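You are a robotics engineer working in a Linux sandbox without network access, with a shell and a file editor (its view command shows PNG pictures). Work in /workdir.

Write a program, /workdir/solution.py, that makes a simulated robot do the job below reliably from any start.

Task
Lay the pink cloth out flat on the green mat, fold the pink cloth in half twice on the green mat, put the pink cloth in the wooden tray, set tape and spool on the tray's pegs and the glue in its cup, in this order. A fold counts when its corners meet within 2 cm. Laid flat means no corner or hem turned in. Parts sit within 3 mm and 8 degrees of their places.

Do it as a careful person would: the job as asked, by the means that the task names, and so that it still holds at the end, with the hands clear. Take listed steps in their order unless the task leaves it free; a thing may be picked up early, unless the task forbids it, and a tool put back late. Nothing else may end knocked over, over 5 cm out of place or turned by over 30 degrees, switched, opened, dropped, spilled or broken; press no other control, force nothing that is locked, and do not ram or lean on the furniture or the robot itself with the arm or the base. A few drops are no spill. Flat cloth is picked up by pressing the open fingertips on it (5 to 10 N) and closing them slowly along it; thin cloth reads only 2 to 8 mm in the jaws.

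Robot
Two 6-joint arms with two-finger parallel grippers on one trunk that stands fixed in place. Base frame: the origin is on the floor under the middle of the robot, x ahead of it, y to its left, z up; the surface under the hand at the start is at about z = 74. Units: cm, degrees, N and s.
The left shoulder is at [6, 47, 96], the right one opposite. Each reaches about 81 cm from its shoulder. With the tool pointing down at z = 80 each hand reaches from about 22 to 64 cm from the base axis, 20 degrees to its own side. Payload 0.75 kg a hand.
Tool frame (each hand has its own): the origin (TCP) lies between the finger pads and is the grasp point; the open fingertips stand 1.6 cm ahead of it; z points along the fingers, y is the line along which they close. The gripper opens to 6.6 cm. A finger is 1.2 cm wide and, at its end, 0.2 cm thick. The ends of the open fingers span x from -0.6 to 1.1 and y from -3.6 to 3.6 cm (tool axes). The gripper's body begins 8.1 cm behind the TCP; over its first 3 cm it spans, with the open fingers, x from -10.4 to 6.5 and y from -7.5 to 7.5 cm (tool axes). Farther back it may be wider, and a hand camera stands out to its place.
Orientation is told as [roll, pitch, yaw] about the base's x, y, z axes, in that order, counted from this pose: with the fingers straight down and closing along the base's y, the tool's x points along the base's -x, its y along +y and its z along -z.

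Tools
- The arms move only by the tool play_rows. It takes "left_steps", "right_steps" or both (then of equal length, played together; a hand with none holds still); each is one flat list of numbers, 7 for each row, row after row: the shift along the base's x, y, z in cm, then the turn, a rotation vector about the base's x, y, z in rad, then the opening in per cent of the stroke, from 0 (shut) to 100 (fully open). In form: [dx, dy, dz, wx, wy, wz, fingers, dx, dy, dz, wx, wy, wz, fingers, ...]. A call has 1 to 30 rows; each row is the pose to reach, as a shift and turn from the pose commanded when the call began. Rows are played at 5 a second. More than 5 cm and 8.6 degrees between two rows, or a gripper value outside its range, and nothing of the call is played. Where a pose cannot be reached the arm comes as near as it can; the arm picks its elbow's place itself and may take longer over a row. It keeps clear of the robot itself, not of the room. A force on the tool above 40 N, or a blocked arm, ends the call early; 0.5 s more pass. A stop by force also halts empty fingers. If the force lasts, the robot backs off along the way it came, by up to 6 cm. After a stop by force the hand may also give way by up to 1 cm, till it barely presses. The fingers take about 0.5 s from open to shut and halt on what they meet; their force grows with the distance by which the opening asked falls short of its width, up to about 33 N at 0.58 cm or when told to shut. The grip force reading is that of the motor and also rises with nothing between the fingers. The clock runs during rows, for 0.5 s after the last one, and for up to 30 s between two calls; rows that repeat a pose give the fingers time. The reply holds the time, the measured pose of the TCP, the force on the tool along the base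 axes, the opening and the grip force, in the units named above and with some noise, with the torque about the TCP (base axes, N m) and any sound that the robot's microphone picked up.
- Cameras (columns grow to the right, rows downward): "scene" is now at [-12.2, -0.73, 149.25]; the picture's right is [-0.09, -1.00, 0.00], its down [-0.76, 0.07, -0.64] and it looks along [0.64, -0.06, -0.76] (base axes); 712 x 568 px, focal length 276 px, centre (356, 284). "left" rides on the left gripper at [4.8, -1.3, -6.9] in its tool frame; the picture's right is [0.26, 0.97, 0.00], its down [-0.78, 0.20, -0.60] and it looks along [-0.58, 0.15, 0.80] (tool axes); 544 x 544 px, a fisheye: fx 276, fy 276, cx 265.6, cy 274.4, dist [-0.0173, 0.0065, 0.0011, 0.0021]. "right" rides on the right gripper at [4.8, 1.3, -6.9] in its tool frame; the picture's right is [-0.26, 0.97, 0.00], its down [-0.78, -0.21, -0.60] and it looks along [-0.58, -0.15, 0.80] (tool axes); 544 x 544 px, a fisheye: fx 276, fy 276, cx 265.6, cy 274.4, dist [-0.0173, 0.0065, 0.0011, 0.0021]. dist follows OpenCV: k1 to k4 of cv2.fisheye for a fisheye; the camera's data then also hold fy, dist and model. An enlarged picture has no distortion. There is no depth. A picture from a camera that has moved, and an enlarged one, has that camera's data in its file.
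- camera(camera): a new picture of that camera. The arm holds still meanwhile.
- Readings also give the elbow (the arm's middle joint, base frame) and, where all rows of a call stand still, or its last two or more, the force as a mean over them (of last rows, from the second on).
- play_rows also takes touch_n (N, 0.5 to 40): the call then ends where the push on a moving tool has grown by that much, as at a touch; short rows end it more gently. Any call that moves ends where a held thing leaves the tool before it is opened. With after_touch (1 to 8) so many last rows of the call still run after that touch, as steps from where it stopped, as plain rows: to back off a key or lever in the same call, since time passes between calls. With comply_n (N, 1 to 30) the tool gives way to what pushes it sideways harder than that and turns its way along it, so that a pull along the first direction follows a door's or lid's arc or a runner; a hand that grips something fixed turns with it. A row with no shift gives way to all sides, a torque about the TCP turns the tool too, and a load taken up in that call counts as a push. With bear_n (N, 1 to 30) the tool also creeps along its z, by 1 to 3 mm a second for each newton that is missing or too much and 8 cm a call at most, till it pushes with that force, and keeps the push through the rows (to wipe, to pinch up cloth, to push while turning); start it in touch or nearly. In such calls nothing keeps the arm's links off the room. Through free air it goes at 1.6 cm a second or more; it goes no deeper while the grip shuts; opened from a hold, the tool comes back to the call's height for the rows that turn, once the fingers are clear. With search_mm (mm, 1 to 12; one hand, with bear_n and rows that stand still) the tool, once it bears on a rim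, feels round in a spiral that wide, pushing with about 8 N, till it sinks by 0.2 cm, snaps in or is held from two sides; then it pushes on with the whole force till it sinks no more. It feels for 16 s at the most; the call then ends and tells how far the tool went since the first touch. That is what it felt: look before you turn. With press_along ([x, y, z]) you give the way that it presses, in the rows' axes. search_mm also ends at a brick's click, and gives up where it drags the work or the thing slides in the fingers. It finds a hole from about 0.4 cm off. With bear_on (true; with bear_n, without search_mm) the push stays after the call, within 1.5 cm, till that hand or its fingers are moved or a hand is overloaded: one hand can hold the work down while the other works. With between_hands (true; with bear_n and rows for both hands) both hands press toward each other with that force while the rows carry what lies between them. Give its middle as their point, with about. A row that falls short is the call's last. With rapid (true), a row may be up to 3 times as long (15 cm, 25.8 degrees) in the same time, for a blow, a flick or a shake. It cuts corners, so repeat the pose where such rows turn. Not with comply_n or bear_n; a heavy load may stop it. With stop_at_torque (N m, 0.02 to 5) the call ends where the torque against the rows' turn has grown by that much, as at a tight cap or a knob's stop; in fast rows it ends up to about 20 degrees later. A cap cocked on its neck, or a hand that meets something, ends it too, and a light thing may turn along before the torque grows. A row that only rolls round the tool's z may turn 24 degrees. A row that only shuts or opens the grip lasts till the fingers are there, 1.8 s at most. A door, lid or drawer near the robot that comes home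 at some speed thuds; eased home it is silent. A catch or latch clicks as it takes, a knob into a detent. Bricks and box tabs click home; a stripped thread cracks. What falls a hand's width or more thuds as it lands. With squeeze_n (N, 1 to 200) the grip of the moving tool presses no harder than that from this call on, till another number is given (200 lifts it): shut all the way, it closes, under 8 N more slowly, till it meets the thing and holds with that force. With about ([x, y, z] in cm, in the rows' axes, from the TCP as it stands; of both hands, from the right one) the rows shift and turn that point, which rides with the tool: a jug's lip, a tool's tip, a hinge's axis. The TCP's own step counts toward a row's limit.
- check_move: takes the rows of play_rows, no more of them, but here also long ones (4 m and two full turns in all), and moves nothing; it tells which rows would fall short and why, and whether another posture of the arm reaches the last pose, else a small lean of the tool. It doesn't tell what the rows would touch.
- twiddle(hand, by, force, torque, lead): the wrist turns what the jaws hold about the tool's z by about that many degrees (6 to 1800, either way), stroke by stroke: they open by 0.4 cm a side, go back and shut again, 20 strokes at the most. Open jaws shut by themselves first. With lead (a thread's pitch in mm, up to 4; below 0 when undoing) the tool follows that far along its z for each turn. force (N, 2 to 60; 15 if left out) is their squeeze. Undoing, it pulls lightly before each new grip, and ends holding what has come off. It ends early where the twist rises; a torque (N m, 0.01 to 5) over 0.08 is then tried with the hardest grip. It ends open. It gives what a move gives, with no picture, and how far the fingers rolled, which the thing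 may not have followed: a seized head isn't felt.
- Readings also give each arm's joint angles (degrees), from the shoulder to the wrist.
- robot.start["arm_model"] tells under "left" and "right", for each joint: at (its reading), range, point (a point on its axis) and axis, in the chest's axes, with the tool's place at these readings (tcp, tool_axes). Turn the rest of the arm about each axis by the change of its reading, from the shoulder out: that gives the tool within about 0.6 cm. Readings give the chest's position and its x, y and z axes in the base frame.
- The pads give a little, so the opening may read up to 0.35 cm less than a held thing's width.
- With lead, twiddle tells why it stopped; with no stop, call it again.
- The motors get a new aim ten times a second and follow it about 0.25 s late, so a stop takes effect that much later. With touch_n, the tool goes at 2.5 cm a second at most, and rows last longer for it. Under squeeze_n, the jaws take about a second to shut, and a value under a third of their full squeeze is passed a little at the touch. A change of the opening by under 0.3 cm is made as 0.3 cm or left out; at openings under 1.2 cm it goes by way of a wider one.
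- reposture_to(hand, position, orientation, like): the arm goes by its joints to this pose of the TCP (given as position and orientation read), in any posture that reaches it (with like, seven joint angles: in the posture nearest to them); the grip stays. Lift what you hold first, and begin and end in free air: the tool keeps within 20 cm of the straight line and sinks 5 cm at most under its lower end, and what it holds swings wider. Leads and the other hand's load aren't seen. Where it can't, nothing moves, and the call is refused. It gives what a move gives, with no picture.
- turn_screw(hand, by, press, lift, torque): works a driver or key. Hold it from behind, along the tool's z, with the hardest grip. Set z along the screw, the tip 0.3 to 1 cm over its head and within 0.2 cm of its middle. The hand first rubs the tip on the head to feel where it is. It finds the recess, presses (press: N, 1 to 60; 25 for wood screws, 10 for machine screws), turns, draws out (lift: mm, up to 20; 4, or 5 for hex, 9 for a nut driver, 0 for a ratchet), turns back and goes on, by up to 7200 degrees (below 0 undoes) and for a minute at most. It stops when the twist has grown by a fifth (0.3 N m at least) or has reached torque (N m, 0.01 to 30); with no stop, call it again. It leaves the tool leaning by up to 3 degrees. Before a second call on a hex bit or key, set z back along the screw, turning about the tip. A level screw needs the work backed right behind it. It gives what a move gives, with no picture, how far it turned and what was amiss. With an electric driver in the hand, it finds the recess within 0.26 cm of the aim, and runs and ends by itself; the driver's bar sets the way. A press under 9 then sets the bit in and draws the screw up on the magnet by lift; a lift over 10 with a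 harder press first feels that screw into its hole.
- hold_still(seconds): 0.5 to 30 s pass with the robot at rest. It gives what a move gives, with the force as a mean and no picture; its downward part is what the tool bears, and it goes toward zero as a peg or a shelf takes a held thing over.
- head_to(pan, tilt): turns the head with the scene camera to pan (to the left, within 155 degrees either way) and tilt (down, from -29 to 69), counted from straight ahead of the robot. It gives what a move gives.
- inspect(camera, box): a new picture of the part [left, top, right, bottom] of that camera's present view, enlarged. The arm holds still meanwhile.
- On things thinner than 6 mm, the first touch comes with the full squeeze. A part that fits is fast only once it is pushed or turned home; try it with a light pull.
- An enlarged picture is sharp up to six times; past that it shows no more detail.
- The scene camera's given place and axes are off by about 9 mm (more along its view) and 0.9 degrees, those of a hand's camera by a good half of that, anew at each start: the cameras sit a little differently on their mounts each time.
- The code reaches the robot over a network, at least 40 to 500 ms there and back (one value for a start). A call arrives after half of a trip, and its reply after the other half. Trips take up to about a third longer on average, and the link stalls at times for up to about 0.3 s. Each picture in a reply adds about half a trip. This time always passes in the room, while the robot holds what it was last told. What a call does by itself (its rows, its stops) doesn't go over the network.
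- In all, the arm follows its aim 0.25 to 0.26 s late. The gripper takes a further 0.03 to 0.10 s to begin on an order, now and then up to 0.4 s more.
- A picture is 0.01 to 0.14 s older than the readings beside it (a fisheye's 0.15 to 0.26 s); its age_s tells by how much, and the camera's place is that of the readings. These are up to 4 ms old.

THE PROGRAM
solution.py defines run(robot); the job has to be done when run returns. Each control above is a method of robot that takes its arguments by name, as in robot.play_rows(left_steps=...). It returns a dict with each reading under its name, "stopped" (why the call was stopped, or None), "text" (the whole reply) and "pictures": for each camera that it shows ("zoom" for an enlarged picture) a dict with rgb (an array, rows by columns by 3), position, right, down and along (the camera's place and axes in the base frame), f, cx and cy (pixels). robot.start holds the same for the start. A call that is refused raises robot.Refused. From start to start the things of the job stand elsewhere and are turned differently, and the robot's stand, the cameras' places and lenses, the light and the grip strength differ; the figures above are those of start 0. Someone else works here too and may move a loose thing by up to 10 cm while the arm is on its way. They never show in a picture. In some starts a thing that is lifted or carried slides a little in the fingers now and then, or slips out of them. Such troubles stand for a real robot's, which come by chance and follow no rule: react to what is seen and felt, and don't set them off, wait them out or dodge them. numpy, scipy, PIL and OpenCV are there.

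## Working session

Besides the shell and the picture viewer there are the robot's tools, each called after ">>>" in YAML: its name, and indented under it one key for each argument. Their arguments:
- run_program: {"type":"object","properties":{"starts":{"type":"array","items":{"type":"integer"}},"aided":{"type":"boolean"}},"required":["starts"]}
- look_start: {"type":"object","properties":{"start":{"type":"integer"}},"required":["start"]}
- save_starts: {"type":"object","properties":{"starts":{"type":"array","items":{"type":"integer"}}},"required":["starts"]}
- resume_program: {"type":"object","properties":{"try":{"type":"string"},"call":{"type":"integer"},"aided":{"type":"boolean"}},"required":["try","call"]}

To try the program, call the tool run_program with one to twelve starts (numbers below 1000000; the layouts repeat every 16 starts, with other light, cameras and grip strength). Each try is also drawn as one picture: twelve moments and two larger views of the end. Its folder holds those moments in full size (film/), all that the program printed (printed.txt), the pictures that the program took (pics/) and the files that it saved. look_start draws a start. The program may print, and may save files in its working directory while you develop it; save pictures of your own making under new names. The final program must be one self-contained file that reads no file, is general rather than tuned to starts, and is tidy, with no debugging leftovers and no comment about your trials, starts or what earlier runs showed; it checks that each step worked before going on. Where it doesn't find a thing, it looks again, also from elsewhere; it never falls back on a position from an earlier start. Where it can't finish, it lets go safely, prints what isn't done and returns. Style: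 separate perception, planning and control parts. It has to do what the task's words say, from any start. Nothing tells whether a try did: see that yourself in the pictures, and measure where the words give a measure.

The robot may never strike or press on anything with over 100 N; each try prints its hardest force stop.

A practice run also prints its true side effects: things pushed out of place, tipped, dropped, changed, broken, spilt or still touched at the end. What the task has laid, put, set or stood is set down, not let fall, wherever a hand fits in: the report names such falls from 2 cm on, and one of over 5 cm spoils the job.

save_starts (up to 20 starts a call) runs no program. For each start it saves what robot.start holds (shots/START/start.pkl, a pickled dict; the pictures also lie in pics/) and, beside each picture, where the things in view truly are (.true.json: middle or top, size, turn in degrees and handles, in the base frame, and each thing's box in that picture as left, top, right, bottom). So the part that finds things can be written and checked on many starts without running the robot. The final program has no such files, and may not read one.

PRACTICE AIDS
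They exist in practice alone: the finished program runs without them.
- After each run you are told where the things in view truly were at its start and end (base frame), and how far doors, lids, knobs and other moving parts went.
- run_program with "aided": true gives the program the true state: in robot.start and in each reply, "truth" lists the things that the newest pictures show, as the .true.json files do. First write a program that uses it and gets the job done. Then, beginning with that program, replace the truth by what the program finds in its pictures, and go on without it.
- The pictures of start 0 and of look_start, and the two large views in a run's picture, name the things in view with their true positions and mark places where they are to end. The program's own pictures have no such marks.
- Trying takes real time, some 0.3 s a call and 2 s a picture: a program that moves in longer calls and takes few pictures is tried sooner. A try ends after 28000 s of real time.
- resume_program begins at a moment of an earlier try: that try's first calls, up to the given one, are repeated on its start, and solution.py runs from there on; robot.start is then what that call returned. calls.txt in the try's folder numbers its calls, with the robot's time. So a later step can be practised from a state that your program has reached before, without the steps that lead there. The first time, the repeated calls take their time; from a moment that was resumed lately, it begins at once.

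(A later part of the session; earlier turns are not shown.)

View /tmp/m.png

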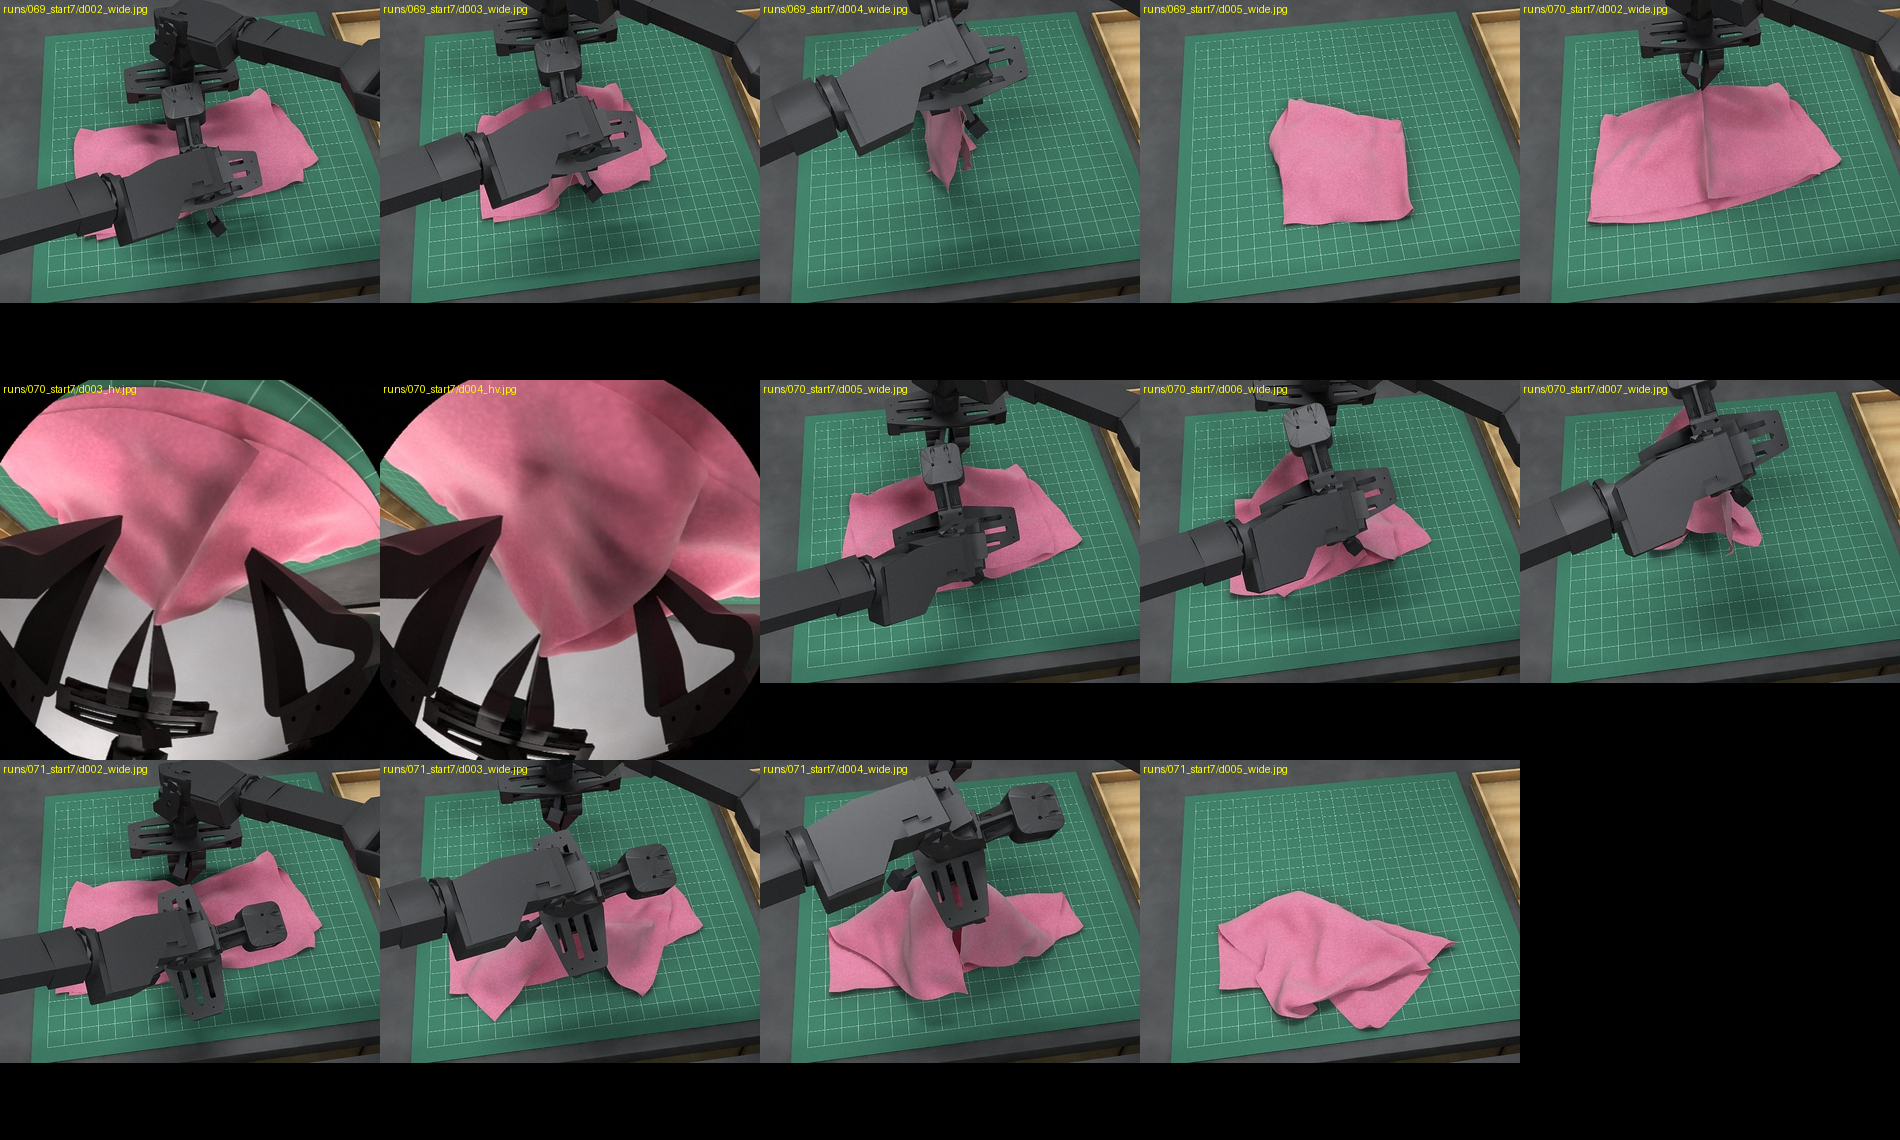

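```bash
cd /workdir; wc -l src/*.py dev/*.py; cat dev/build.sh; cat src/10_base.py src/40_arm.py
```

```text
   293 src/10_base.py
   158 src/20_cloth_vision.py
   174 src/30_part_vision.py
   151 src/40_arm.py
   117 src/50_plan.py
    59 src/55_part_plan.py
   306 src/60_control.py
   262 src/70_spread.py
   158 src/75_fold.py
   129 src/90_parts.py
    34 src/95_job.py
    35 dev/a1.py
    16 dev/a2.py
    42 dev/a3.py
    61 dev/a4.py
    16 dev/a5.py
    17 dev/a6.py
    11 dev/b1.py
    19 dev/brief.py
    35 dev/cam.py
    24 dev/e1.py
    30 dev/e2.py
    20 dev/e3.py
    22 dev/e4.py
     1 dev/f1.py
    40 dev/grid.py
    15 dev/h1.py
    92 dev/harness.py
    49 dev/hooks.py
    79 dev/lib0.py
    11 dev/load.py
     9 dev/m1.py
    40 dev/mock.py
    13 dev/mont.py
    12 dev/p1.py
     4 dev/p2.py
     2 dev/r1.py
    27 dev/r2.py
    64 dev/r3.py
   261 dev/r4.py
   195 dev/r5.py
   125 dev/r6.py
    89 dev/r7.py
   288 dev/r8.py
   148 dev/r9.py
    24 dev/t1.py
    28 dev/t2.py
    25 dev/t3.py
    18 dev/t4.py
    21 dev/t5.py
    18 dev/t6.py
    21 dev/t7.py
  3908 total
#!/bin/bash
cd /workdir; cat src/*.py dev/$1.py dev/harness.py > solution.py; python3 -m py_compile solution.py; python3 -m pyflakes solution.py 2>/dev/null | head
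"""Spread, fold and stow a cloth, then set tape, spool and glue on the tray's fittings.

Parts: geometry, perception, arm model, planning, control, and the steps of the job.
Units are cm, degrees and N in the base frame; joint angles are in radians.
"""
import copy
import itertools
import math
from typing import NamedTuple

import cv2
import numpy as np
from scipy.optimize import least_squares
from scipy.spatial.transform import Rotation

SIDES = ("left", "right")
OTHER = {"left": "right", "right": "left"}
SIGN = {"left": 1.0, "right": -1.0}
UP = np.array([0.0, 0.0, 1.0])

TABLE_Z = 74.0
MAT_Z = 74.2
MAT_HALF = 23.0                  # the mat's lines are 2 cm apart and end 2 cm inside its edge
CLOTH = 35.0                     # the side of the square cloth
STROKE = 6.6
TIP_AHEAD = 1.6                  # from the TCP to the fingertips
TIP_CORNER_X = 0.93              # tool x of the fingertip corner that the hand camera sees
TIPS = np.array([0.35, 0.0, TIP_AHEAD])
TOOL_DOWN = np.diag([-1.0, 1.0, -1.0])


class Trouble(Exception):
    """A step did not go as planned and has to be looked at again."""


# ======================================================================== geometry

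def norm(v):
    return float(np.linalg.norm(v))


def unit(v):
    return np.asarray(v, float) / max(norm(v), 1e-9)


def wrap(angle, period=360.0):
    return (angle + period / 2) % period - period / 2


def bearing(v):
    return math.degrees(math.atan2(v[1], v[0]))


def toward(angle):
    return np.array([math.cos(math.radians(angle)), math.sin(math.radians(angle))])


def cross2(a, b):
    return a[..., 0] * b[..., 1] - a[..., 1] * b[..., 0]


def at(xy, z):
    return np.array([xy[0], xy[1], z], float)


def turn(axes, angles):
    return Rotation.from_euler(axes, angles, degrees=True).as_matrix()


def turn_by(vector):
    return Rotation.from_rotvec(vector).as_matrix()


def turn_vector(matrix):
    return Rotation.from_matrix(matrix).as_rotvec()


class Frame(NamedTuple):
    """A place and heading on the table."""
    origin: np.ndarray
    yaw: float

    def to_base(self, local):
        return np.asarray(local, float) @ turn("z", self.yaw)[:2, :2].T + self.origin

    def to_local(self, xy):
        return (np.asarray(xy, float)[..., :2] - self.origin) @ turn("z", self.yaw)[:2, :2]


class View:
    """A picture with its camera's lens and pose."""

    def __init__(self, picture):
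        self.rgb = np.ascontiguousarray(picture["rgb"])
        self.p = np.array(picture["position"], float)
        axes = np.array([picture["right"], picture["down"], picture["along"]], float).T
        self.R = Rotation.from_matrix(axes).as_matrix()
        self.f = float(picture["f"])
        self.centre = np.array([picture["cx"], picture["cy"]], float) - 0.5
        fisheye = picture.get("model") == "fisheye"
        self.lens = [*np.asarray(picture["dist"], float)[::-1], 1.0] if fisheye else None

    def posed(self, p, R):
        view = copy.copy(self)
        view.p, view.R = p, R
        return view

    def rays(self, pixels):
        m = (np.asarray(pixels, float) - self.centre) / self.f
        radius = np.maximum(np.linalg.norm(m, axis=-1, keepdims=True), 1e-9)
        angle = np.arctan(radius)
        if self.lens is not None:
            for _ in range(8):
                angle = radius / np.polyval(self.lens, angle * angle)
        return np.concatenate([m / radius * np.sin(angle), np.cos(angle)], -1) @ self.R.T

    def on_level(self, pixels, z):
        rays = self.rays(pixels)
        return (self.p + rays * ((z - self.p[2]) / np.minimum(rays[..., 2:], -1e-3)))[..., :2]

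    def pixels(self, points):
        q = (np.asarray(points, float) - self.p) @ self.R
        if self.lens is None:
            return q[..., :2] / np.maximum(q[..., 2:], 1e-3) * self.f + self.centre
        radius = np.maximum(np.linalg.norm(q[..., :2], axis=-1, keepdims=True), 1e-9)
        angle = np.arctan2(radius, q[..., 2:])
        return q[..., :2] / radius * angle * np.polyval(self.lens, angle * angle) * self.f + self.centre

    def shows(self, points):
        """Which points lie within the picture, and within a fisheye's circle."""
        pixels = self.pixels(points)
        inside = np.all((pixels > 4) & (pixels < np.array(self.rgb.shape[1::-1]) - 5), -1)
        return inside & (self.lens is None or np.linalg.norm(pixels - self.centre, axis=-1) < 1.05 * self.f)

    def sample(self, image, points):
        uv = self.pixels(points).astype(np.float32)
        return cv2.remap(image, uv[..., 0], uv[..., 1], cv2.INTER_LINEAR)


class TopView:
    """A square of one level, redrawn from above: far is up and left is left."""

    def __init__(self, view, centre, half, z, cell=0.1):
        self.corner, self.cell = np.asarray(centre[:2], float) + half, cell
        steps = np.arange(int(2 * half / cell)) * cell
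        x, y = np.meshgrid(self.corner[0] - steps, self.corner[1] - steps, indexing="ij")
        self.points = np.stack([x, y, np.full_like(x, z)], -1)
        self.rgb = view.sample(view.rgb, self.points)

    def to_base(self, pixels):
        return self.corner - np.asarray(pixels, float)[..., ::-1] * self.cell

    def to_pixels(self, xy):
        return ((self.corner - np.asarray(xy, float)[..., :2]) / self.cell)[..., ::-1]


# ======================================================================== perception: mat and fingers

def colour_mask(rgb, hues, saturation, value, blur=1.0):
    """Pixels with a hue (0 to 180, may wrap round) in this range and enough colour and light."""
    h, s, v = cv2.split(cv2.cvtColor(cv2.GaussianBlur(rgb, (0, 0), blur), cv2.COLOR_RGB2HSV))
    within = (h.astype(int) - hues[0]) % 180 <= (hues[1] - hues[0]) % 180
    return (within & (s >= saturation) & (v >= value)).astype(np.uint8)


def disc(size):
    return cv2.getStructuringElement(cv2.MORPH_ELLIPSE, (size, size))


def largest_contour(mask):
    contours, _ = cv2.findContours(mask, cv2.RETR_EXTERNAL, cv2.CHAIN_APPROX_NONE)
    return max(contours, key=cv2.contourArea) if contours else None


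def mat_mask(rgb):
    return cv2.morphologyEx(colour_mask(rgb, (66, 95), 45, 35, 1.5), cv2.MORPH_CLOSE, disc(5))


def line_points(rgb):
    """Points on the mat's bright lines, with the lines' directions, in pixels."""
    light = np.log(cv2.GaussianBlur(rgb[..., :2].astype(np.float32).sum(2), (0, 0), 1.3) + 8)
    gx, gy = (cv2.Sobel(light, cv2.CV_32F, *order) / 8 for order in ((1, 0), (0, 1)))
    xx, xy, yy = (cv2.Sobel(light, cv2.CV_32F, *order) / 4 for order in ((2, 0), (1, 1), (0, 2)))
    spread = np.hypot((xx - yy) / 2, xy)
    across, along = (xx + yy) / 2 - spread, (xx + yy) / 2 + spread
    angle = 0.5 * np.arctan2(-2 * xy, yy - xx)
    offset = -(gx * np.cos(angle) + gy * np.sin(angle)) / np.minimum(across, -1e-6)
    crest = (across < -0.008) & (np.abs(along) < -0.25 * across) & (np.abs(offset) < 0.55)
    v, u = np.nonzero(crest & (cv2.erode(mat_mask(rgb), disc(11)) > 0))
    keep = slice(None, None, max(1, len(u) // 2000))
    v, u = v[keep], u[keep]
    normal = np.c_[np.cos(angle[v, u]), np.sin(angle[v, u])]
    return np.c_[u, v] + normal * offset[v, u][:, None], normal[:, ::-1] * [1, -1]


def fit_grid(view, yaw, rough):
    """Camera pose from the mat's lines.

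    Returns the camera's axes in the mat's frame, its place over the mat's middle modulo the
    2 cm pitch, and its height; None if too few lines fit. With rough, the given axes may be
    several degrees off.
    """
    pixels, tangents = line_points(view.rgb)
    to_mat = turn("z", -yaw)
    rays = view.rays(pixels) @ to_mat.T
    planes = np.cross(rays, view.rays(pixels + tangents) @ to_mat.T)
    steep = rays[:, 2] < -0.4
    rays, planes = rays[steep], planes[steep] / np.linalg.norm(planes[steep], axis=1, keepdims=True)
    if len(rays) < 150:
        return None

    def slant(w):
        turned = planes @ turn_by(w).T
        return turned[:, :2][np.arange(len(turned)), np.abs(turned[:, :2]).argmin(1)]

    w = np.zeros(3)
    for scale in (0.1, 0.03) if rough else ():
        w = least_squares(lambda w: np.r_[slant(w), 0.3 * w], w, loss="cauchy", f_scale=scale).x
    straight = np.abs(slant(w)) < 0.12
    axis = np.abs((planes @ turn_by(w).T)[straight, :2]).argmax(1)
    rays = rays[straight]
    if min(axis.sum(), (1 - axis).sum()) < 50:
        return None
    weight = rays[:, 2] ** 2

    def slopes(w):
        turned = rays @ turn_by(w).T
        return turned[np.arange(len(rays)), axis] / -turned[:, 2]

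    def misses(x):
        return wrap(x[5] * slopes(x[:3]) + x[3:5][axis] + 1.0, 2.0) * weight

    height = view.p[2] - MAT_Z
    heights = height + np.arange(-1.0, 1.0, 0.015) * (2.5 + 0.03 * height)
    waves = np.exp(1j * np.pi * heights[:, None] * slopes(w)) * weight
    sums = np.stack([waves[:, axis == k].sum(1) for k in (0, 1)], 1)
    best = np.abs(sums).sum(1).argmax()
    x = np.r_[w, 1.0 - np.angle(sums[best]) / np.pi, heights[best]]
    for scale in (0.2, 0.05):
        x = least_squares(misses, x, loss="cauchy", f_scale=scale).x
    if np.mean(np.abs(misses(x)) / weight < 0.15) < 0.8:
        return None
    return turn_by(x[:3]) @ to_mat @ view.R, x[3:5], x[5]


def find_mat(view):
    """The mat's frame, from its far and side edges: the robot may hide the near one."""
    top = TopView(view, (50.0, 0.0), 60.0, MAT_Z, 0.15)
    contour = largest_contour(cv2.morphologyEx(mat_mask(top.rgb), cv2.MORPH_OPEN, disc(15)))
    if contour is None or cv2.contourArea(contour) * top.cell ** 2 < 1.5 * MAT_HALF ** 2:
        return None
    edge = top.to_base(contour[:, 0]).astype(np.float32)
    box = cv2.boxPoints(cv2.minAreaRect(edge))
    axes = Frame(np.zeros(2), wrap(bearing(box[1] - box[0]), 90.0))
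    local = axes.to_local(edge)
    middle = [local[:, 0].max() - MAT_HALF, (local[:, 1].max() + local[:, 1].min()) / 2]
    return Frame(axes.to_base(middle), axes.yaw)


def locate_on_mat(view, mat):
    """The view with the camera pose that the mat's lines and edges give, or None."""
    fit = fit_grid(view, mat.yaw, rough=True)
    if fit is None:
        return None
    R, phase, height = fit
    guess = mat.to_local(view.p)
    guess = guess + wrap(phase - guess, 2.0)
    pixels = np.mgrid[4:view.rgb.shape[1]:4, 4:view.rgb.shape[0]:4].reshape(2, -1).T
    green = mat_mask(view.rgb)[pixels[:, 1], pixels[:, 0]] > 0
    lit = green | (view.rgb[pixels[:, 1], pixels[:, 0]].max(1) > 45)
    ground = view.posed(at(guess, height), R).on_level(pixels[lit], 0.0)
    shifts = np.array(list(itertools.product((-4.0, -2.0, 0.0, 2.0, 4.0), repeat=2)))
    wrong = [np.sum((np.abs(ground + s).max(1) < MAT_HALF) != green[lit]) + 3 * s @ s for s in shifts]
    place = mat.to_base(guess + shifts[np.argmin(wrong)])
    return view.posed(at(place, MAT_Z + height), turn("z", mat.yaw) @ R)


def find_fingertips(view):
    """Pixels of the two open fingertips' corners; the view is posed in the tool frame."""
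    light = np.log(cv2.GaussianBlur(view.rgb[..., 1], (0, 0), 0.8).astype(np.float32) + 12)
    light = np.clip((light - 2.4) * 80, 0, 255).astype(np.uint8)
    tips = []
    for sign in (-1, 1):
        corner = np.array([TIP_CORNER_X, sign * STROKE / 2, TIP_AHEAD])
        start = view.pixels(corner).round().astype(int) - 55
        window = light[start[1]:start[1] + 110, start[0]:start[0] + 110]
        _, dark = cv2.threshold(window, 0, 1, cv2.THRESH_BINARY_INV + cv2.THRESH_OTSU)
        edge = largest_contour(dark)[:, 0] + start
        outward = unit(view.pixels(corner + [0.1, -0.05 * sign, 0.05]) - view.pixels(corner))
        reach = edge @ outward
        tips.append(edge[reach > reach.max() - 1.0].mean(0) + 1.5 * outward)
    return np.array(tips)


# ======================================================================== arm model

class Place(NamedTuple):
    """Where a hand is to be: its fingertips, its front's heading, and the fingers' tilt to the front and left."""
    p: np.ndarray
    heading: float
    tilt: float = 0.0
    roll: float = 0.0

    def moved(self, shift):
        return self._replace(p=self.p + shift)

    def at_height(self, z):
        return self._replace(p=at(self.p, z))


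class Arm:
    """Kinematics of one arm, and the errors of its readings as learnt from views of the mat."""

    # Joint zeros (6), give under gravity (3), base shift (3), camera shift (3) and turn (3).
    USUAL = np.r_[np.radians([0, 1.0, -1.2, 0, 0, 0, -0.6, 1.9, 0.0]), np.zeros(9)]
    SPREAD = np.r_[np.radians([1.5, 1, 1, 4, 3, 4, 0.3, 0.4, 0.3]), 1.5, 1.5, 0.3, 0.7, 0.7, 0.9,
                   np.radians([0.4, 0.4, 0.4])]
    FRICTION = np.radians([0.22, 0.68, 0.52, 0.3, 0.42, 0.28])
    WRIST_REACH = 58.3
    MOST_SPIN = 145.0

    def __init__(self, side, start):
        model = start["arm_model"][side]
        points = np.array(model["point"], float)
        self.shoulder = np.array(start["chest position"], float) + points[1]
        self.upper, self.fore = norm(points[3] - points[1]), norm(points[5] - points[3])
        self.hand = norm(np.array(model["tcp"]) - points[5])
        self.side = side
        p, R = self.read_pose(start)
        camera = View(start["pictures"][side])
        self.mount_p, self.mount_R = R.T @ (camera.p - p), R.T @ camera.R
        self.errors = self.USUAL.copy()
        self.sightings, self.tip_rays = [], []

    def read_pose(self, reply):
        return (np.array(reply[self.side + "_position"], float),
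                turn("xyz", reply[self.side + "_orientation"]) @ TOOL_DOWN)

    def forward(self, q):
        q = np.asarray(q, float)
        waist, upper, fore = q[..., 0], q[..., 1], q[..., 1] + q[..., 2]
        R = (Rotation.from_euler("ZY", np.stack([waist, fore], -1))
             * Rotation.from_euler("ZYZ", q[..., 3:])).as_matrix()
        out = self.upper * np.sin(upper) + self.fore * np.sin(fore)
        rise = self.upper * np.cos(upper) + self.fore * np.cos(fore)
        wrist = self.shoulder + np.stack([out * np.cos(waist), out * np.sin(waist), rise], -1)
        return wrist + self.hand * R[..., 2], R

    def inverse(self, p, R):
        wrist = p - self.hand * R[:, 2] - self.shoulder
        a, b = self.upper, self.fore
        d = min(norm(wrist), a + b - 0.3)
        waist = math.atan2(wrist[1], wrist[0])
        upper = math.atan2(norm(wrist[:2]), wrist[2]) - math.acos((a * a + d * d - b * b) / (2 * a * d))
        elbow = math.pi - math.acos((a * a + b * b - d * d) / (2 * a * b))
        forearm = Rotation.from_euler("ZY", [waist, upper + elbow])
        return np.r_[waist, upper, elbow, (forearm.inv() * Rotation.from_matrix(R)).as_euler("ZYZ")]

    def deviation(self, q, errors):
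        """True minus read joint angles."""
        fore = q[..., 1] + q[..., 2]
        hand = 8.0 * np.sin(fore + q[..., 4])
        elbow = self.fore * np.sin(fore) + hand
        shoulder = self.upper * np.sin(q[..., 1]) + elbow
        zero = np.zeros_like(hand)
        give = np.stack([zero, errors[6] * shoulder, errors[7] * elbow, zero, errors[8] * hand, zero], -1)
        return errors[:6] + give / 50.0

    def true_pose(self, q, errors=None):
        errors = self.errors if errors is None else errors
        p, R = self.forward(q + self.deviation(q, errors))
        return p + errors[9:12], R

    def camera_pose(self, q, errors):
        p, R = self.true_pose(q, errors)
        return p + R @ (self.mount_p + errors[12:15]), R @ turn_by(errors[15:]) @ self.mount_R

    def joints_for(self, place):
        """The joint readings at which the hand truly is at this place."""
        R = self.rotation(place)
        q = self.inverse(place.p - R @ TIPS - self.errors[9:12], R)
        return q - self.deviation(q, self.errors)

    def joints_at(self, view):
        R = view.R @ self.mount_R.T
        return self.inverse(view.p - R @ self.mount_p, R)

    def corrected(self, view):
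        return view.posed(*self.camera_pose(self.joints_at(view), self.errors))

    def learn_fingertips(self, view):
        in_tool = view.posed(self.mount_p, self.mount_R)
        self.tip_rays.append(in_tool.rays(find_fingertips(in_tool)))

    def learn(self, view, located):
        """Take in one picture whose true camera pose is known, and fit the errors anew."""
        self.sightings.append((self.joints_at(view), located.p, located.R))
        q, places, axes = (np.array(column) for column in zip(*self.sightings))
        tips = np.array([[TIP_CORNER_X, sign * STROKE / 2, TIP_AHEAD] for sign in (-1, 1)])
        rays = np.median(self.tip_rays, 0) if self.tip_rays else np.zeros((2, 3))

        def misfit(x):
            errors = self.USUAL + x * self.SPREAD
            p, R = self.camera_pose(q, errors)
            tip_miss = np.cross(rays @ turn_by(errors[15:]).T, tips - self.mount_p - errors[12:15])
            return np.r_[(p - places).ravel() / 0.06, turn_vector(R @ axes.transpose(0, 2, 1)).ravel() / 0.002,
                         tip_miss.ravel() / 0.03, x]

        start = (self.errors - self.USUAL) / self.SPREAD
        self.errors = self.USUAL + least_squares(misfit, start, loss="soft_l1", f_scale=3.0).x * self.SPREAD

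    def azimuth(self, p):
        return bearing(np.asarray(p[:2]) - self.shoulder[:2])

    def spin(self, p, heading):
        return wrap(heading - self.azimuth(p))

    def allowed(self, place):
        """The place with the nearest heading that the wrist's last joint can take."""
        spin = np.clip(self.spin(place.p, place.heading), -self.MOST_SPIN, self.MOST_SPIN)
        return place._replace(heading=self.azimuth(place.p) + spin)

    def overreach(self, p, fingers):
        """How far the wrist would be beyond its reach with the fingers pointing this way."""
        wrist = p - (self.hand + TIP_AHEAD) * fingers - self.errors[9:12]
        return np.linalg.norm(wrist - self.shoulder, axis=-1) - self.WRIST_REACH

    def rotation(self, place):
        """The tool's axes at a place, leaning outward by as much as the reach demands."""
        R = turn("ZYX", [place.heading, -place.tilt, place.roll]) @ TOOL_DOWN
        if self.overreach(place.p, R[:, 2]) <= 0:
            return R
        axis = at(toward(self.azimuth(place.p) - 90.0), 0.0)
        leans = turn_by(np.radians(np.arange(0.0, 85.0, 0.5))[:, None] * axis) @ R
        beyond = np.maximum(self.overreach(place.p, leans[:, :, 2]), 0.0)
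        return leans[beyond.argmin()]

    def level_tilt(self, p, heading):
        """The least tilt that reaches p with both fingertips equally high, or None."""
        for tilt in sorted(range(-34, 45, 2), key=abs):
            if self.overreach(p, turn("ZY", [heading, -tilt]) @ -UP) <= -0.2:
                return float(tilt)
        return None
```

```bash
cd /workdir; cat src/60_control.py src/50_plan.py
```

```text
# ======================================================================== control

class Rig:
    """Moves the hands in true coordinates and takes calibrated pictures."""

    def __init__(self, robot):
        self.robot, self.reply = robot, robot.start
        self.arms = {side: Arm(side, robot.start) for side in SIDES}
        self.lag = {side: np.zeros(6) for side in SIDES}
        self.opening = {side: STROKE for side in SIDES}
        self.empty = {side: 0.0 for side in SIDES}
        self.aim = {}
        for side, arm in self.arms.items():
            p, R = arm.read_pose(robot.start)
            self.aim[side] = Place(p + R @ TIPS, bearing(-R[:, 0]))
        self.scene = self.given_scene = View(robot.start["pictures"]["scene"])
        self.mat = None

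    # ---- readings

    def joints(self, side):
        arm = self.arms[side]
        return arm.inverse(*arm.read_pose(self.reply))

    def pose(self, side):
        return self.arms[side].true_pose(self.joints(side))

    def place(self, side):
        return self.aim[side]._replace(p=self.tips(side))

    def tips(self, side):
        p, R = self.pose(side)
        return p + R @ TIPS

    def width(self, side):
        return self.reply[side + "_width"]

    # ---- pictures

    def scene_view(self, points):
        """An enlarged picture of the scene camera that shows these points."""
        pixels = self.scene.pixels(points)
        size = np.array(self.scene.rgb.shape[1::-1])
        box = np.r_[np.clip(pixels.min(0), 0, size - 20), np.clip(pixels.max(0), 20, size)]
        reply = self.robot.inspect(camera="scene", box=[int(v) for v in box])
        return View(reply["pictures"]["zoom"]).posed(self.scene.p, self.scene.R)

    def table_view(self, centre, half, height=5.0):
        half = np.broadcast_to(half, 2)
        return self.scene_view([at(centre[:2] + half * [i, j], z) for i in (-1, 1) for j in (-1, 1)
                                for z in (TABLE_Z, TABLE_Z + height)])

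    def hand_view(self, side, learn=False):
        """A hand camera's picture; with learn, the mat in it also refines the arm's model."""
        arm = self.arms[side]
        view = View(self.robot.camera(camera=side)["pictures"][side])
        if learn:
            guess = arm.corrected(view)
            located = locate_on_mat(guess, self.mat)
            if located and (len(arm.sightings) < 3 or norm(located.p - guess.p) < 1.0):
                if len(arm.tip_rays) < 5 and self.width(side) > STROKE - 0.1:
                    arm.learn_fingertips(view)
                arm.learn(view, located)
        return arm.corrected(view)

    def find_tray(self, park=True):
        """The tray's frame; it stands to the right of the mat."""
        centre = self.mat.to_base([0.0, -38.0])
        for half in ((28.0, 30.0), (36.0, 42.0)):
            tray = find_tray(self.table_view(centre, half, 10.0), centre)
            if tray is not None:
                return tray
            if park:
                self.go("right", self.rest_place("right").moved([-6.0, -14.0, 6.0]))
        raise Trouble("the tray is not in view")

    # ---- motion

    def _leg(self, starts, ends, speed):
        """Joint readings for the rows of one straight leg, the same number for each hand."""
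        spins = {s: [self.arms[s].spin(e.p, e.heading) for e in (starts[s], ends[s])] for s in ends}
        size = max(max(norm(ends[s].p - starts[s].p), abs(spins[s][1] - spins[s][0]) / 3,
                       norm(np.subtract(ends[s][2:], starts[s][2:])) / 3) for s in ends)
        shares = np.linspace(0.0, 1.0, 2 + int(size / 1.5))
        tracks, effort = {}, np.full(len(shares) - 1, 1e-6)
        for side, end in ends.items():
            arm, start, track = self.arms[side], starts[side], []
            for u in shares:
                p = start.p + u * (end.p - start.p)
                heading = arm.azimuth(p) + np.interp(u, (0, 1), spins[side])
                lean = start[2:] + u * np.subtract(end[2:], start[2:])
                track.append(arm.joints_for(Place(p, heading, *lean)))
            tracks[side] = np.unwrap(track, axis=0)
            p, R = arm.forward(tracks[side])
            turns = np.linalg.norm(turn_vector(R[1:] @ R[:-1].transpose(0, 2, 1)), axis=1)
            effort = np.max([effort, np.linalg.norm(np.diff(p, axis=0), axis=1) / speed, np.degrees(turns) / 6.8], 0)
        run = np.r_[0.0, np.cumsum(effort)]
        marks = np.linspace(0.0, run[-1], math.ceil(run[-1]) + 1)
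        return {s: np.array([np.interp(marks, run, joint) for joint in t.T]).T for s, t in tracks.items()}

    def _commands(self, side, track):
        """Commanded joints for a track, led ahead of it by each joint's friction band."""
        now = self.joints(side)
        fade = np.clip(1.0 - np.arange(len(track)) / min(len(track) - 1, 6), 0.0, 1.0)[:, None]
        track = track + fade * (now - track[0])
        lags, anchor = [self.lag[side]], now.copy()
        for q in track[1:]:
            moves = np.abs(q - anchor) > 0.001
            lags.append(np.where(moves, np.sign(q - anchor) * Arm.FRICTION, lags[-1]))
            anchor[moves] = q[moves]
        self.lag[side] = lags[-1]
        return track + np.array(lags)

    def follow(self, paths, speed=3.6, settle=0, opening=None, may_stop=False, **options):
        """Moves one or both hands through lists of places; speed is in cm a row."""
        starts, legs = {side: self.place(side) for side in paths}, []
        for ends in zip(*paths.values()):
            ends = dict(zip(paths, ends))
            legs.append(self._leg(starts, ends, speed))
            starts = ends
        poses = {}
        for side in paths:
            track = np.vstack([legs[0][side][:1]] + [leg[side][1:] for leg in legs])
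            poses[side] = self._commands(side, track)
            self.aim[side] = starts[side]
            if opening is not None:
                self.opening[side] = opening
        while self._too_long(poses).any():
            gaps = np.nonzero(self._too_long(poses))[0]
            poses = {s: np.insert(q, gaps + 1, (q[gaps] + q[gaps + 1]) / 2, 0) for s, q in poses.items()}
        poses = {s: self.arms[s].forward(np.vstack([q] + [q[-1:]] * settle)) for s, q in poses.items()}
        count = len(next(iter(poses.values()))[0]) - 1
        bounds = np.linspace(0, count, math.ceil(count / 30) + 1).round().astype(int)
        for first, last in zip(bounds[:-1], bounds[1:]):
            rows = {side: np.c_[p[first + 1:last + 1] - p[first], turn_vector(R[first + 1:last + 1] @ R[first].T),
                                np.full(last - first, self.opening[side])] for side, (p, R) in poses.items()}
            stopped = self.play(rows, **options)
            if stopped:
                for side in paths:
                    self.lag[side] = np.zeros(6)
                    self.aim[side] = self.place(side)._replace(heading=bearing(self.pose(side)[1][:, 1]) - 90.0)
                if may_stop:
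                    return stopped
                raise Trouble(stopped)
        return None

    def _too_long(self, commands):
        long = False
        for side, q in commands.items():
            p, R = self.arms[side].forward(q)
            turns = np.linalg.norm(turn_vector(R[1:] @ R[:-1].transpose(0, 2, 1)), axis=1)
            long = long | (np.linalg.norm(np.diff(p, axis=0), axis=1) > 4.9) | (np.degrees(turns) > 8.4)
        return long

    def play(self, rows, **options):
        """Plays rows whose last column is the opening in cm; returns why it stopped, if it did."""
        scale = [1, 1, 1, 1, 1, 1, 100.0 / STROKE]
        steps = {side + "_steps": [round(float(v), 5) for v in (np.asarray(r) * scale).ravel()]
                 for side, r in rows.items()}
        self.reply = self.robot.play_rows(**steps, **options)
        return self.reply["stopped"]

    def go(self, side, *places, **options):
        return self.follow({side: places}, **options)

    def reach(self, side, place, tolerance, tries=3, speed=2.0):
        """Goes to a place and corrects until the hand is there."""
        for _ in range(tries):
            if norm(self.tips(side) - place.p) < tolerance:
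                break
            self.go(side, place, settle=1, speed=speed)

    def home_in(self, side, place, tolerance):
        """Comes down to a place the same way each time, so that the joints' friction repeats, till it is met."""
        back = 0.8 * toward(self.arms[side].azimuth(place.p) + 140.0)
        via = place.moved(at(back, 1.0))._replace(roll=place.roll + 1.5)
        for _ in range(4):
            self.go(side, via, place, speed=0.7, settle=1)
            if norm(self.tips(side) - place.p) < tolerance:
                break

    def sink(self, side, depth, **options):
        """Goes slowly straight down, with no allowance for joints that turn round."""
        depths = np.linspace(0.0, depth, 2 + int(depth / 0.2))[1:]
        return self.play({side: [[0, 0, -d, 0, 0, 0, self.opening[side]] for d in depths]}, **options)

    def fingers(self, sides, *openings, **options):
        """Works the fingers through these openings while the hands stand still."""
        for side in sides:
            self.opening[side] = openings[-1]
        return self.play({side: [[0, 0, 0, 0, 0, 0, w] for w in openings] for side in sides}, **options)

    def rest_place(self, side):
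        p = at(self.arms[side].shoulder[:2] + 27.0 * toward(-SIGN[side] * 8.0), 102.0)
        return Place(p, self.arms[side].azimuth(p))

    def park(self, *sides):
        """Lifts open hands and takes them out of the scene camera's way."""
        raised = {s: self.place(s).at_height(max(self.tips(s)[2], 86.0)) for s in sides}
        self.follow({s: [raised[s], self.rest_place(s)] for s in sides})

    def look_closely(self, spots):
        """Pictures of the hand cameras, each from where it sees its spot clear of the fingers."""
        paths = {}
        for side, spot in spots.items():
            above = spot.moved(self.arms[side].rotation(spot.moved(9.0 * UP)) @ [-3.5, 0.0, -9.5])
            now = self.place(side)
            level = max(above.p[2], TABLE_Z + 12.0)
            paths[side] = [now.at_height(max(now.p[2], level)), above.at_height(level + 1.0), above]
        self.follow(paths, opening=STROKE, settle=2)
        return {side: self.hand_view(side, learn=True) for side in spots}

    def clear_of_fingers(self, side, view, points):
        """Which points a hand's camera sees well, on its own side of the fingertips."""
        p, R = self.pose(side)
        normal = np.cross(R[:, 1], p + R @ [TIP_CORNER_X + 0.4, 0.0, TIP_AHEAD] - view.p)
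        rays = points - view.p
        ahead = rays @ view.R[:, 2] / np.linalg.norm(rays, axis=-1)
        return (rays @ normal * (normal @ R[:, 0]) > 0) & (ahead > math.cos(0.92))

    def press(self, slides, force, opening=None):
        """Presses the fingertips on the table; then the hands slide along it while the fingers go to this opening."""
        steps = 2 if max(map(norm, slides.values())) < 0.1 else 7
        shares = np.r_[np.zeros(12), np.linspace(0.0, 1.0, steps + 1)[1:], np.ones(2 if steps > 2 else 0)]
        rows = {}
        for side, slide in slides.items():
            before = self.opening[side]
            self.opening[side] = before if opening is None else opening
            widths = before + shares * (self.opening[side] - before)
            rows[side] = np.c_[np.outer(shares, slide), np.zeros((len(shares), 4)), widths]
        return self.play(rows, bear_n=force, press_along=[0, 0, -1])

    def pinch(self, pinches, force=6.0, exact=False):
        """Presses the open fingertips on the cloth and shuts them along it.

        With exact, the hands first set down again until the fingertips stand just where they should.
        """
        above = {}
        for side, pinch in pinches.items():
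            radial = pinch.middle - self.arms[side].shoulder[:2]
            drift = unit(radial) * np.interp(norm(radial), (30.0, 48.0), (0.0, 0.35))
            above[side] = pinch.place.moved(at(-drift, 0.6))
            self.opening[side] = pinch.width
        for _ in range(4):
            self.follow({s: [p.moved(3.0 * UP), p] for s, p in above.items()}, speed=2.0, settle=1)
            if not exact:
                for side, place in above.items():
                    self.reach(side, place, 0.4, tries=1)
                break
            self.press({side: np.zeros(2) for side in above}, force)
            misses = {side: (self.tips(side) - pinches[side].place.p)[:2] for side in above}
            above = {side: place.moved(at(-0.85 * misses[side], 0.0)) for side, place in above.items()
                     if norm(misses[side]) > 0.45 or abs(misses[side] @ toward(place.heading + 90.0)) > 0.15}
            if not above:
                break
        self.press({side: pinch.slide for side, pinch in pinches.items()}, force, 0.0)

    def holds(self, side):
        return self.opening[side] == 0.0 and self.width(side) > self.empty[side] + 0.105

    def let_go_safely(self):
        """Lowers what the hands hold until it is borne, opens them and takes them away."""
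        try:
            for side in SIDES:
                if self.holds(side):
                    self.go(side, self.place(side).at_height(TABLE_Z + 1.5), speed=1.0, touch_n=8.0, may_stop=True)
            self.fingers(SIDES, STROKE)
            self.park(*SIDES)
        except (Trouble, self.robot.Refused) as trouble:
            print("could not take the hands away:", trouble)

    # ---- calibration

    def calibrate(self):
        """Ties the scene camera and both arms to the mat, whose lines give true poses."""
        self.follow({side: [self.rest_place(side)] for side in SIDES}, opening=0.0, settle=3)
        self.empty = {side: self.width(side) for side in SIDES}
        self.scene = self.given_scene = View(self.robot.camera(camera="scene")["pictures"]["scene"])
        mat = find_mat(self.scene)
        if mat is None:
            raise Trouble("the mat is not in view")
        view = self.table_view(mat.origin, MAT_HALF + 4.0, 0.0)
        mat = find_mat(view) or mat
        fit = fit_grid(view, mat.yaw, rough=False)
        if fit is not None:
            R, phase, height = fit
            view = view.posed(at(view.p, MAT_Z + height), turn("z", mat.yaw) @ R)
            mat = mat._replace(origin=(find_mat(view) or mat).origin)
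            mat = mat._replace(origin=mat.to_base(wrap(mat.to_local(view.p) - phase, 2.0)))
            self.scene = self.scene.posed(view.p, view.R)
        self.mat = mat
        near = ((-15, 16, 86, 0), (-14, 17, 82, 55), (6, 17, 83, -10), (-3, 4, 84, -35))
        turns = {"left": (0, 1, 2, 3), "right": (3, 2, 1, 0)}
        for step in range(4):
            paths = {}
            for side in SIDES:
                x, y, z, spin = near[turns[side][step]]
                p = at(mat.to_base([x, SIGN[side] * y]), z)
                paths[side] = [Place(p, self.arms[side].azimuth(p) + SIGN[side] * spin)]
            self.follow(paths, opening=STROKE, settle=2)
            for side in SIDES:
                self.hand_view(side, learn=True)
        if min(len(arm.sightings) for arm in self.arms.values()) < 2:
            raise Trouble("the hand cameras do not see the mat")



# ======================================================================== planning: cloth

class Style(NamedTuple):
    """A way to pinch at a corner: the fingers' opening, and the hand's headings less the corner's bisector."""
    width: float
    swings: tuple
    both_on_cloth: bool


ALONG_HEMS = Style(6.0, (0, 20, -20, 45, -45, 180, 135, -135, 90, -90), True)
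ACROSS_EDGE = Style(6.0, (90, -90, 70, -70, 110, -110), False)
AT_TIP = Style(5.0, ACROSS_EDGE.swings, False)


class Pinch(NamedTuple):
    """Fingertips pressed on the cloth round a point; the hand slides along while they shut.

    swing is the hand's heading less the direction in which the cloth leaves it, and inset the
    length of each hem that the grip takes up.
    """
    place: Place
    middle: np.ndarray
    width: float
    swing: float = 0.0
    inset: float = 0.0
    slide: np.ndarray = np.zeros(2)


def pinch_at(arm, middle, heading, width=6.0):
    """The pinch whose fingertips' lowest edge is at this point, or None if it is out of reach."""
    tilt = arm.level_tilt(at(middle, MAT_Z + 3.0), heading)
    if tilt is None or abs(arm.spin(middle, heading)) > Arm.MOST_SPIN:
        return None
    edge = turn("ZY", [heading, -tilt]) @ TOOL_DOWN @ [0.55 * np.clip(tilt / 6.0, -1.0, 1.0), 0.0, 0.0]
    return Pinch(Place(at(middle, MAT_Z) - edge, heading, tilt), middle, width)


def plan_pinch(arm, corner, style):
    """The best pinch next to a corner, or None.

    The fingers close across the corner's bisector with both tips on the cloth, or along it
    with the outer tip just off the cloth.
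    """
    half_angle = math.radians(np.clip(corner.angle, 70.0, 140.0) / 2)
    options = []
    for rank, swing in enumerate(style.swings):
        along, across = np.abs(toward(swing))[::-1] * style.width / 2
        if style.both_on_cloth:
            depth = along + across / math.tan(half_angle) + 0.85 / math.sin(half_angle)
            slide = np.zeros(2)
        else:
            depth, slide = along - 0.8, 0.3 * style.width * corner.inward
        pinch = pinch_at(arm, corner.xy + depth * corner.inward, bearing(corner.inward) + swing, style.width)
        if pinch:
            cost = 10.0 * (rank // 2) + abs(pinch.place.tilt) + abs(wrap(pinch.place.heading)) / 20.0
            inset = (depth + along + across) / math.sqrt(2)
            options.append((cost, rank, pinch._replace(swing=swing, inset=inset, slide=slide)))
    return min(options)[2] if options else None


def heap_corners(outline):
    """Corners of a heap; sharp ones that stand out come first."""
    return sorted(outline.corners(150.0), key=lambda c: max(c.angle, 55.0) - 3.0 * norm(c.xy - outline.middle))


def shoulders(outline, grip, sign):
    """Where the folds that run from a held corner meet the far hems; first that on the trail's side of this sign."""
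    points = outline.points - grip
    length = np.linalg.norm(points, axis=1)
    aside = sign * cross2(unit(points[length.argmax()]), points)
    usable = (length > 24.0) & (length < CLOTH + 1.0)
    return [outline.farthest(lambda _: np.where(usable, way * aside + 0.15 * length, -99.0)) for way in (1, -1)]


def trailing_corners(outline, grip, other):
    """Corners of a cloth laid down from two hands; those next to the first hand's corner come first."""
    along = unit(other - grip)
    depth = np.abs(cross2(along, outline.points - grip))

    def rank(corner):
        offset = corner.xy - grip
        return (-abs(cross2(along, offset)) + 0.35 * (offset @ along) + max(corner.angle - 100.0, 0.0) / 15.0
                + 2.0 * max(norm(offset) - CLOTH - 1.0, 0.0))

    corners = [c for c in outline.corners(155.0) if norm(c.xy - grip) > 19.0
               and abs(cross2(along, c.xy - grip)) > 0.6 * depth.max()]
    return sorted(corners, key=rank)


def share_hems(outline, arms, avoid=None):
    """For each hem within reach, which hand takes which end.

    Clear hems and near ones come first, and one that faces the bearing to avoid comes later.
    """
    shares = []
    for hem in find_hems(outline) if outline.area > 0.55 * CLOTH ** 2 else ():
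        facing = wrap(bearing(hem.second.xy - hem.first.xy) - 90.0)
        ends = dict(zip(SIDES, (hem.second, hem.first) if abs(facing) < 50.0 else (hem.first, hem.second)))
        if all(plan_pinch(arms[side], end, AT_TIP) for side, end in ends.items()):
            avoided = avoid is not None and abs(wrap(facing - avoid)) < 45.0
            shares.append((hem.doubt + 1.5 * (abs(facing) < 135.0) + 2.0 * avoided, ends))
    return [ends for _, ends in sorted(shares, key=lambda share: share[0])]


def spot_on_mat(mat, handy, half_size):
    """The middle, nearest to a handy point, for a thing that is to lie well within the mat."""
    room = MAT_HALF - 2.5 - np.asarray(half_size)
    return mat.to_base(np.clip(mat.to_local(handy), -room, room))


def scoop_place(arm, point, inward, roll, width):
    """The hand, leaning back, with its lower fingertip just over the table before this point of an edge."""
    place = Place(at(point - 1.3 * inward, MAT_Z + 0.7), bearing(inward) - 90.0, 0.0, roll)
    R = arm.rotation(place)
    return place.moved(R[:, 1] * np.sign(R[2, 1]) * width / 2 + 0.6 * abs(R[2, 0]) * UP)
```

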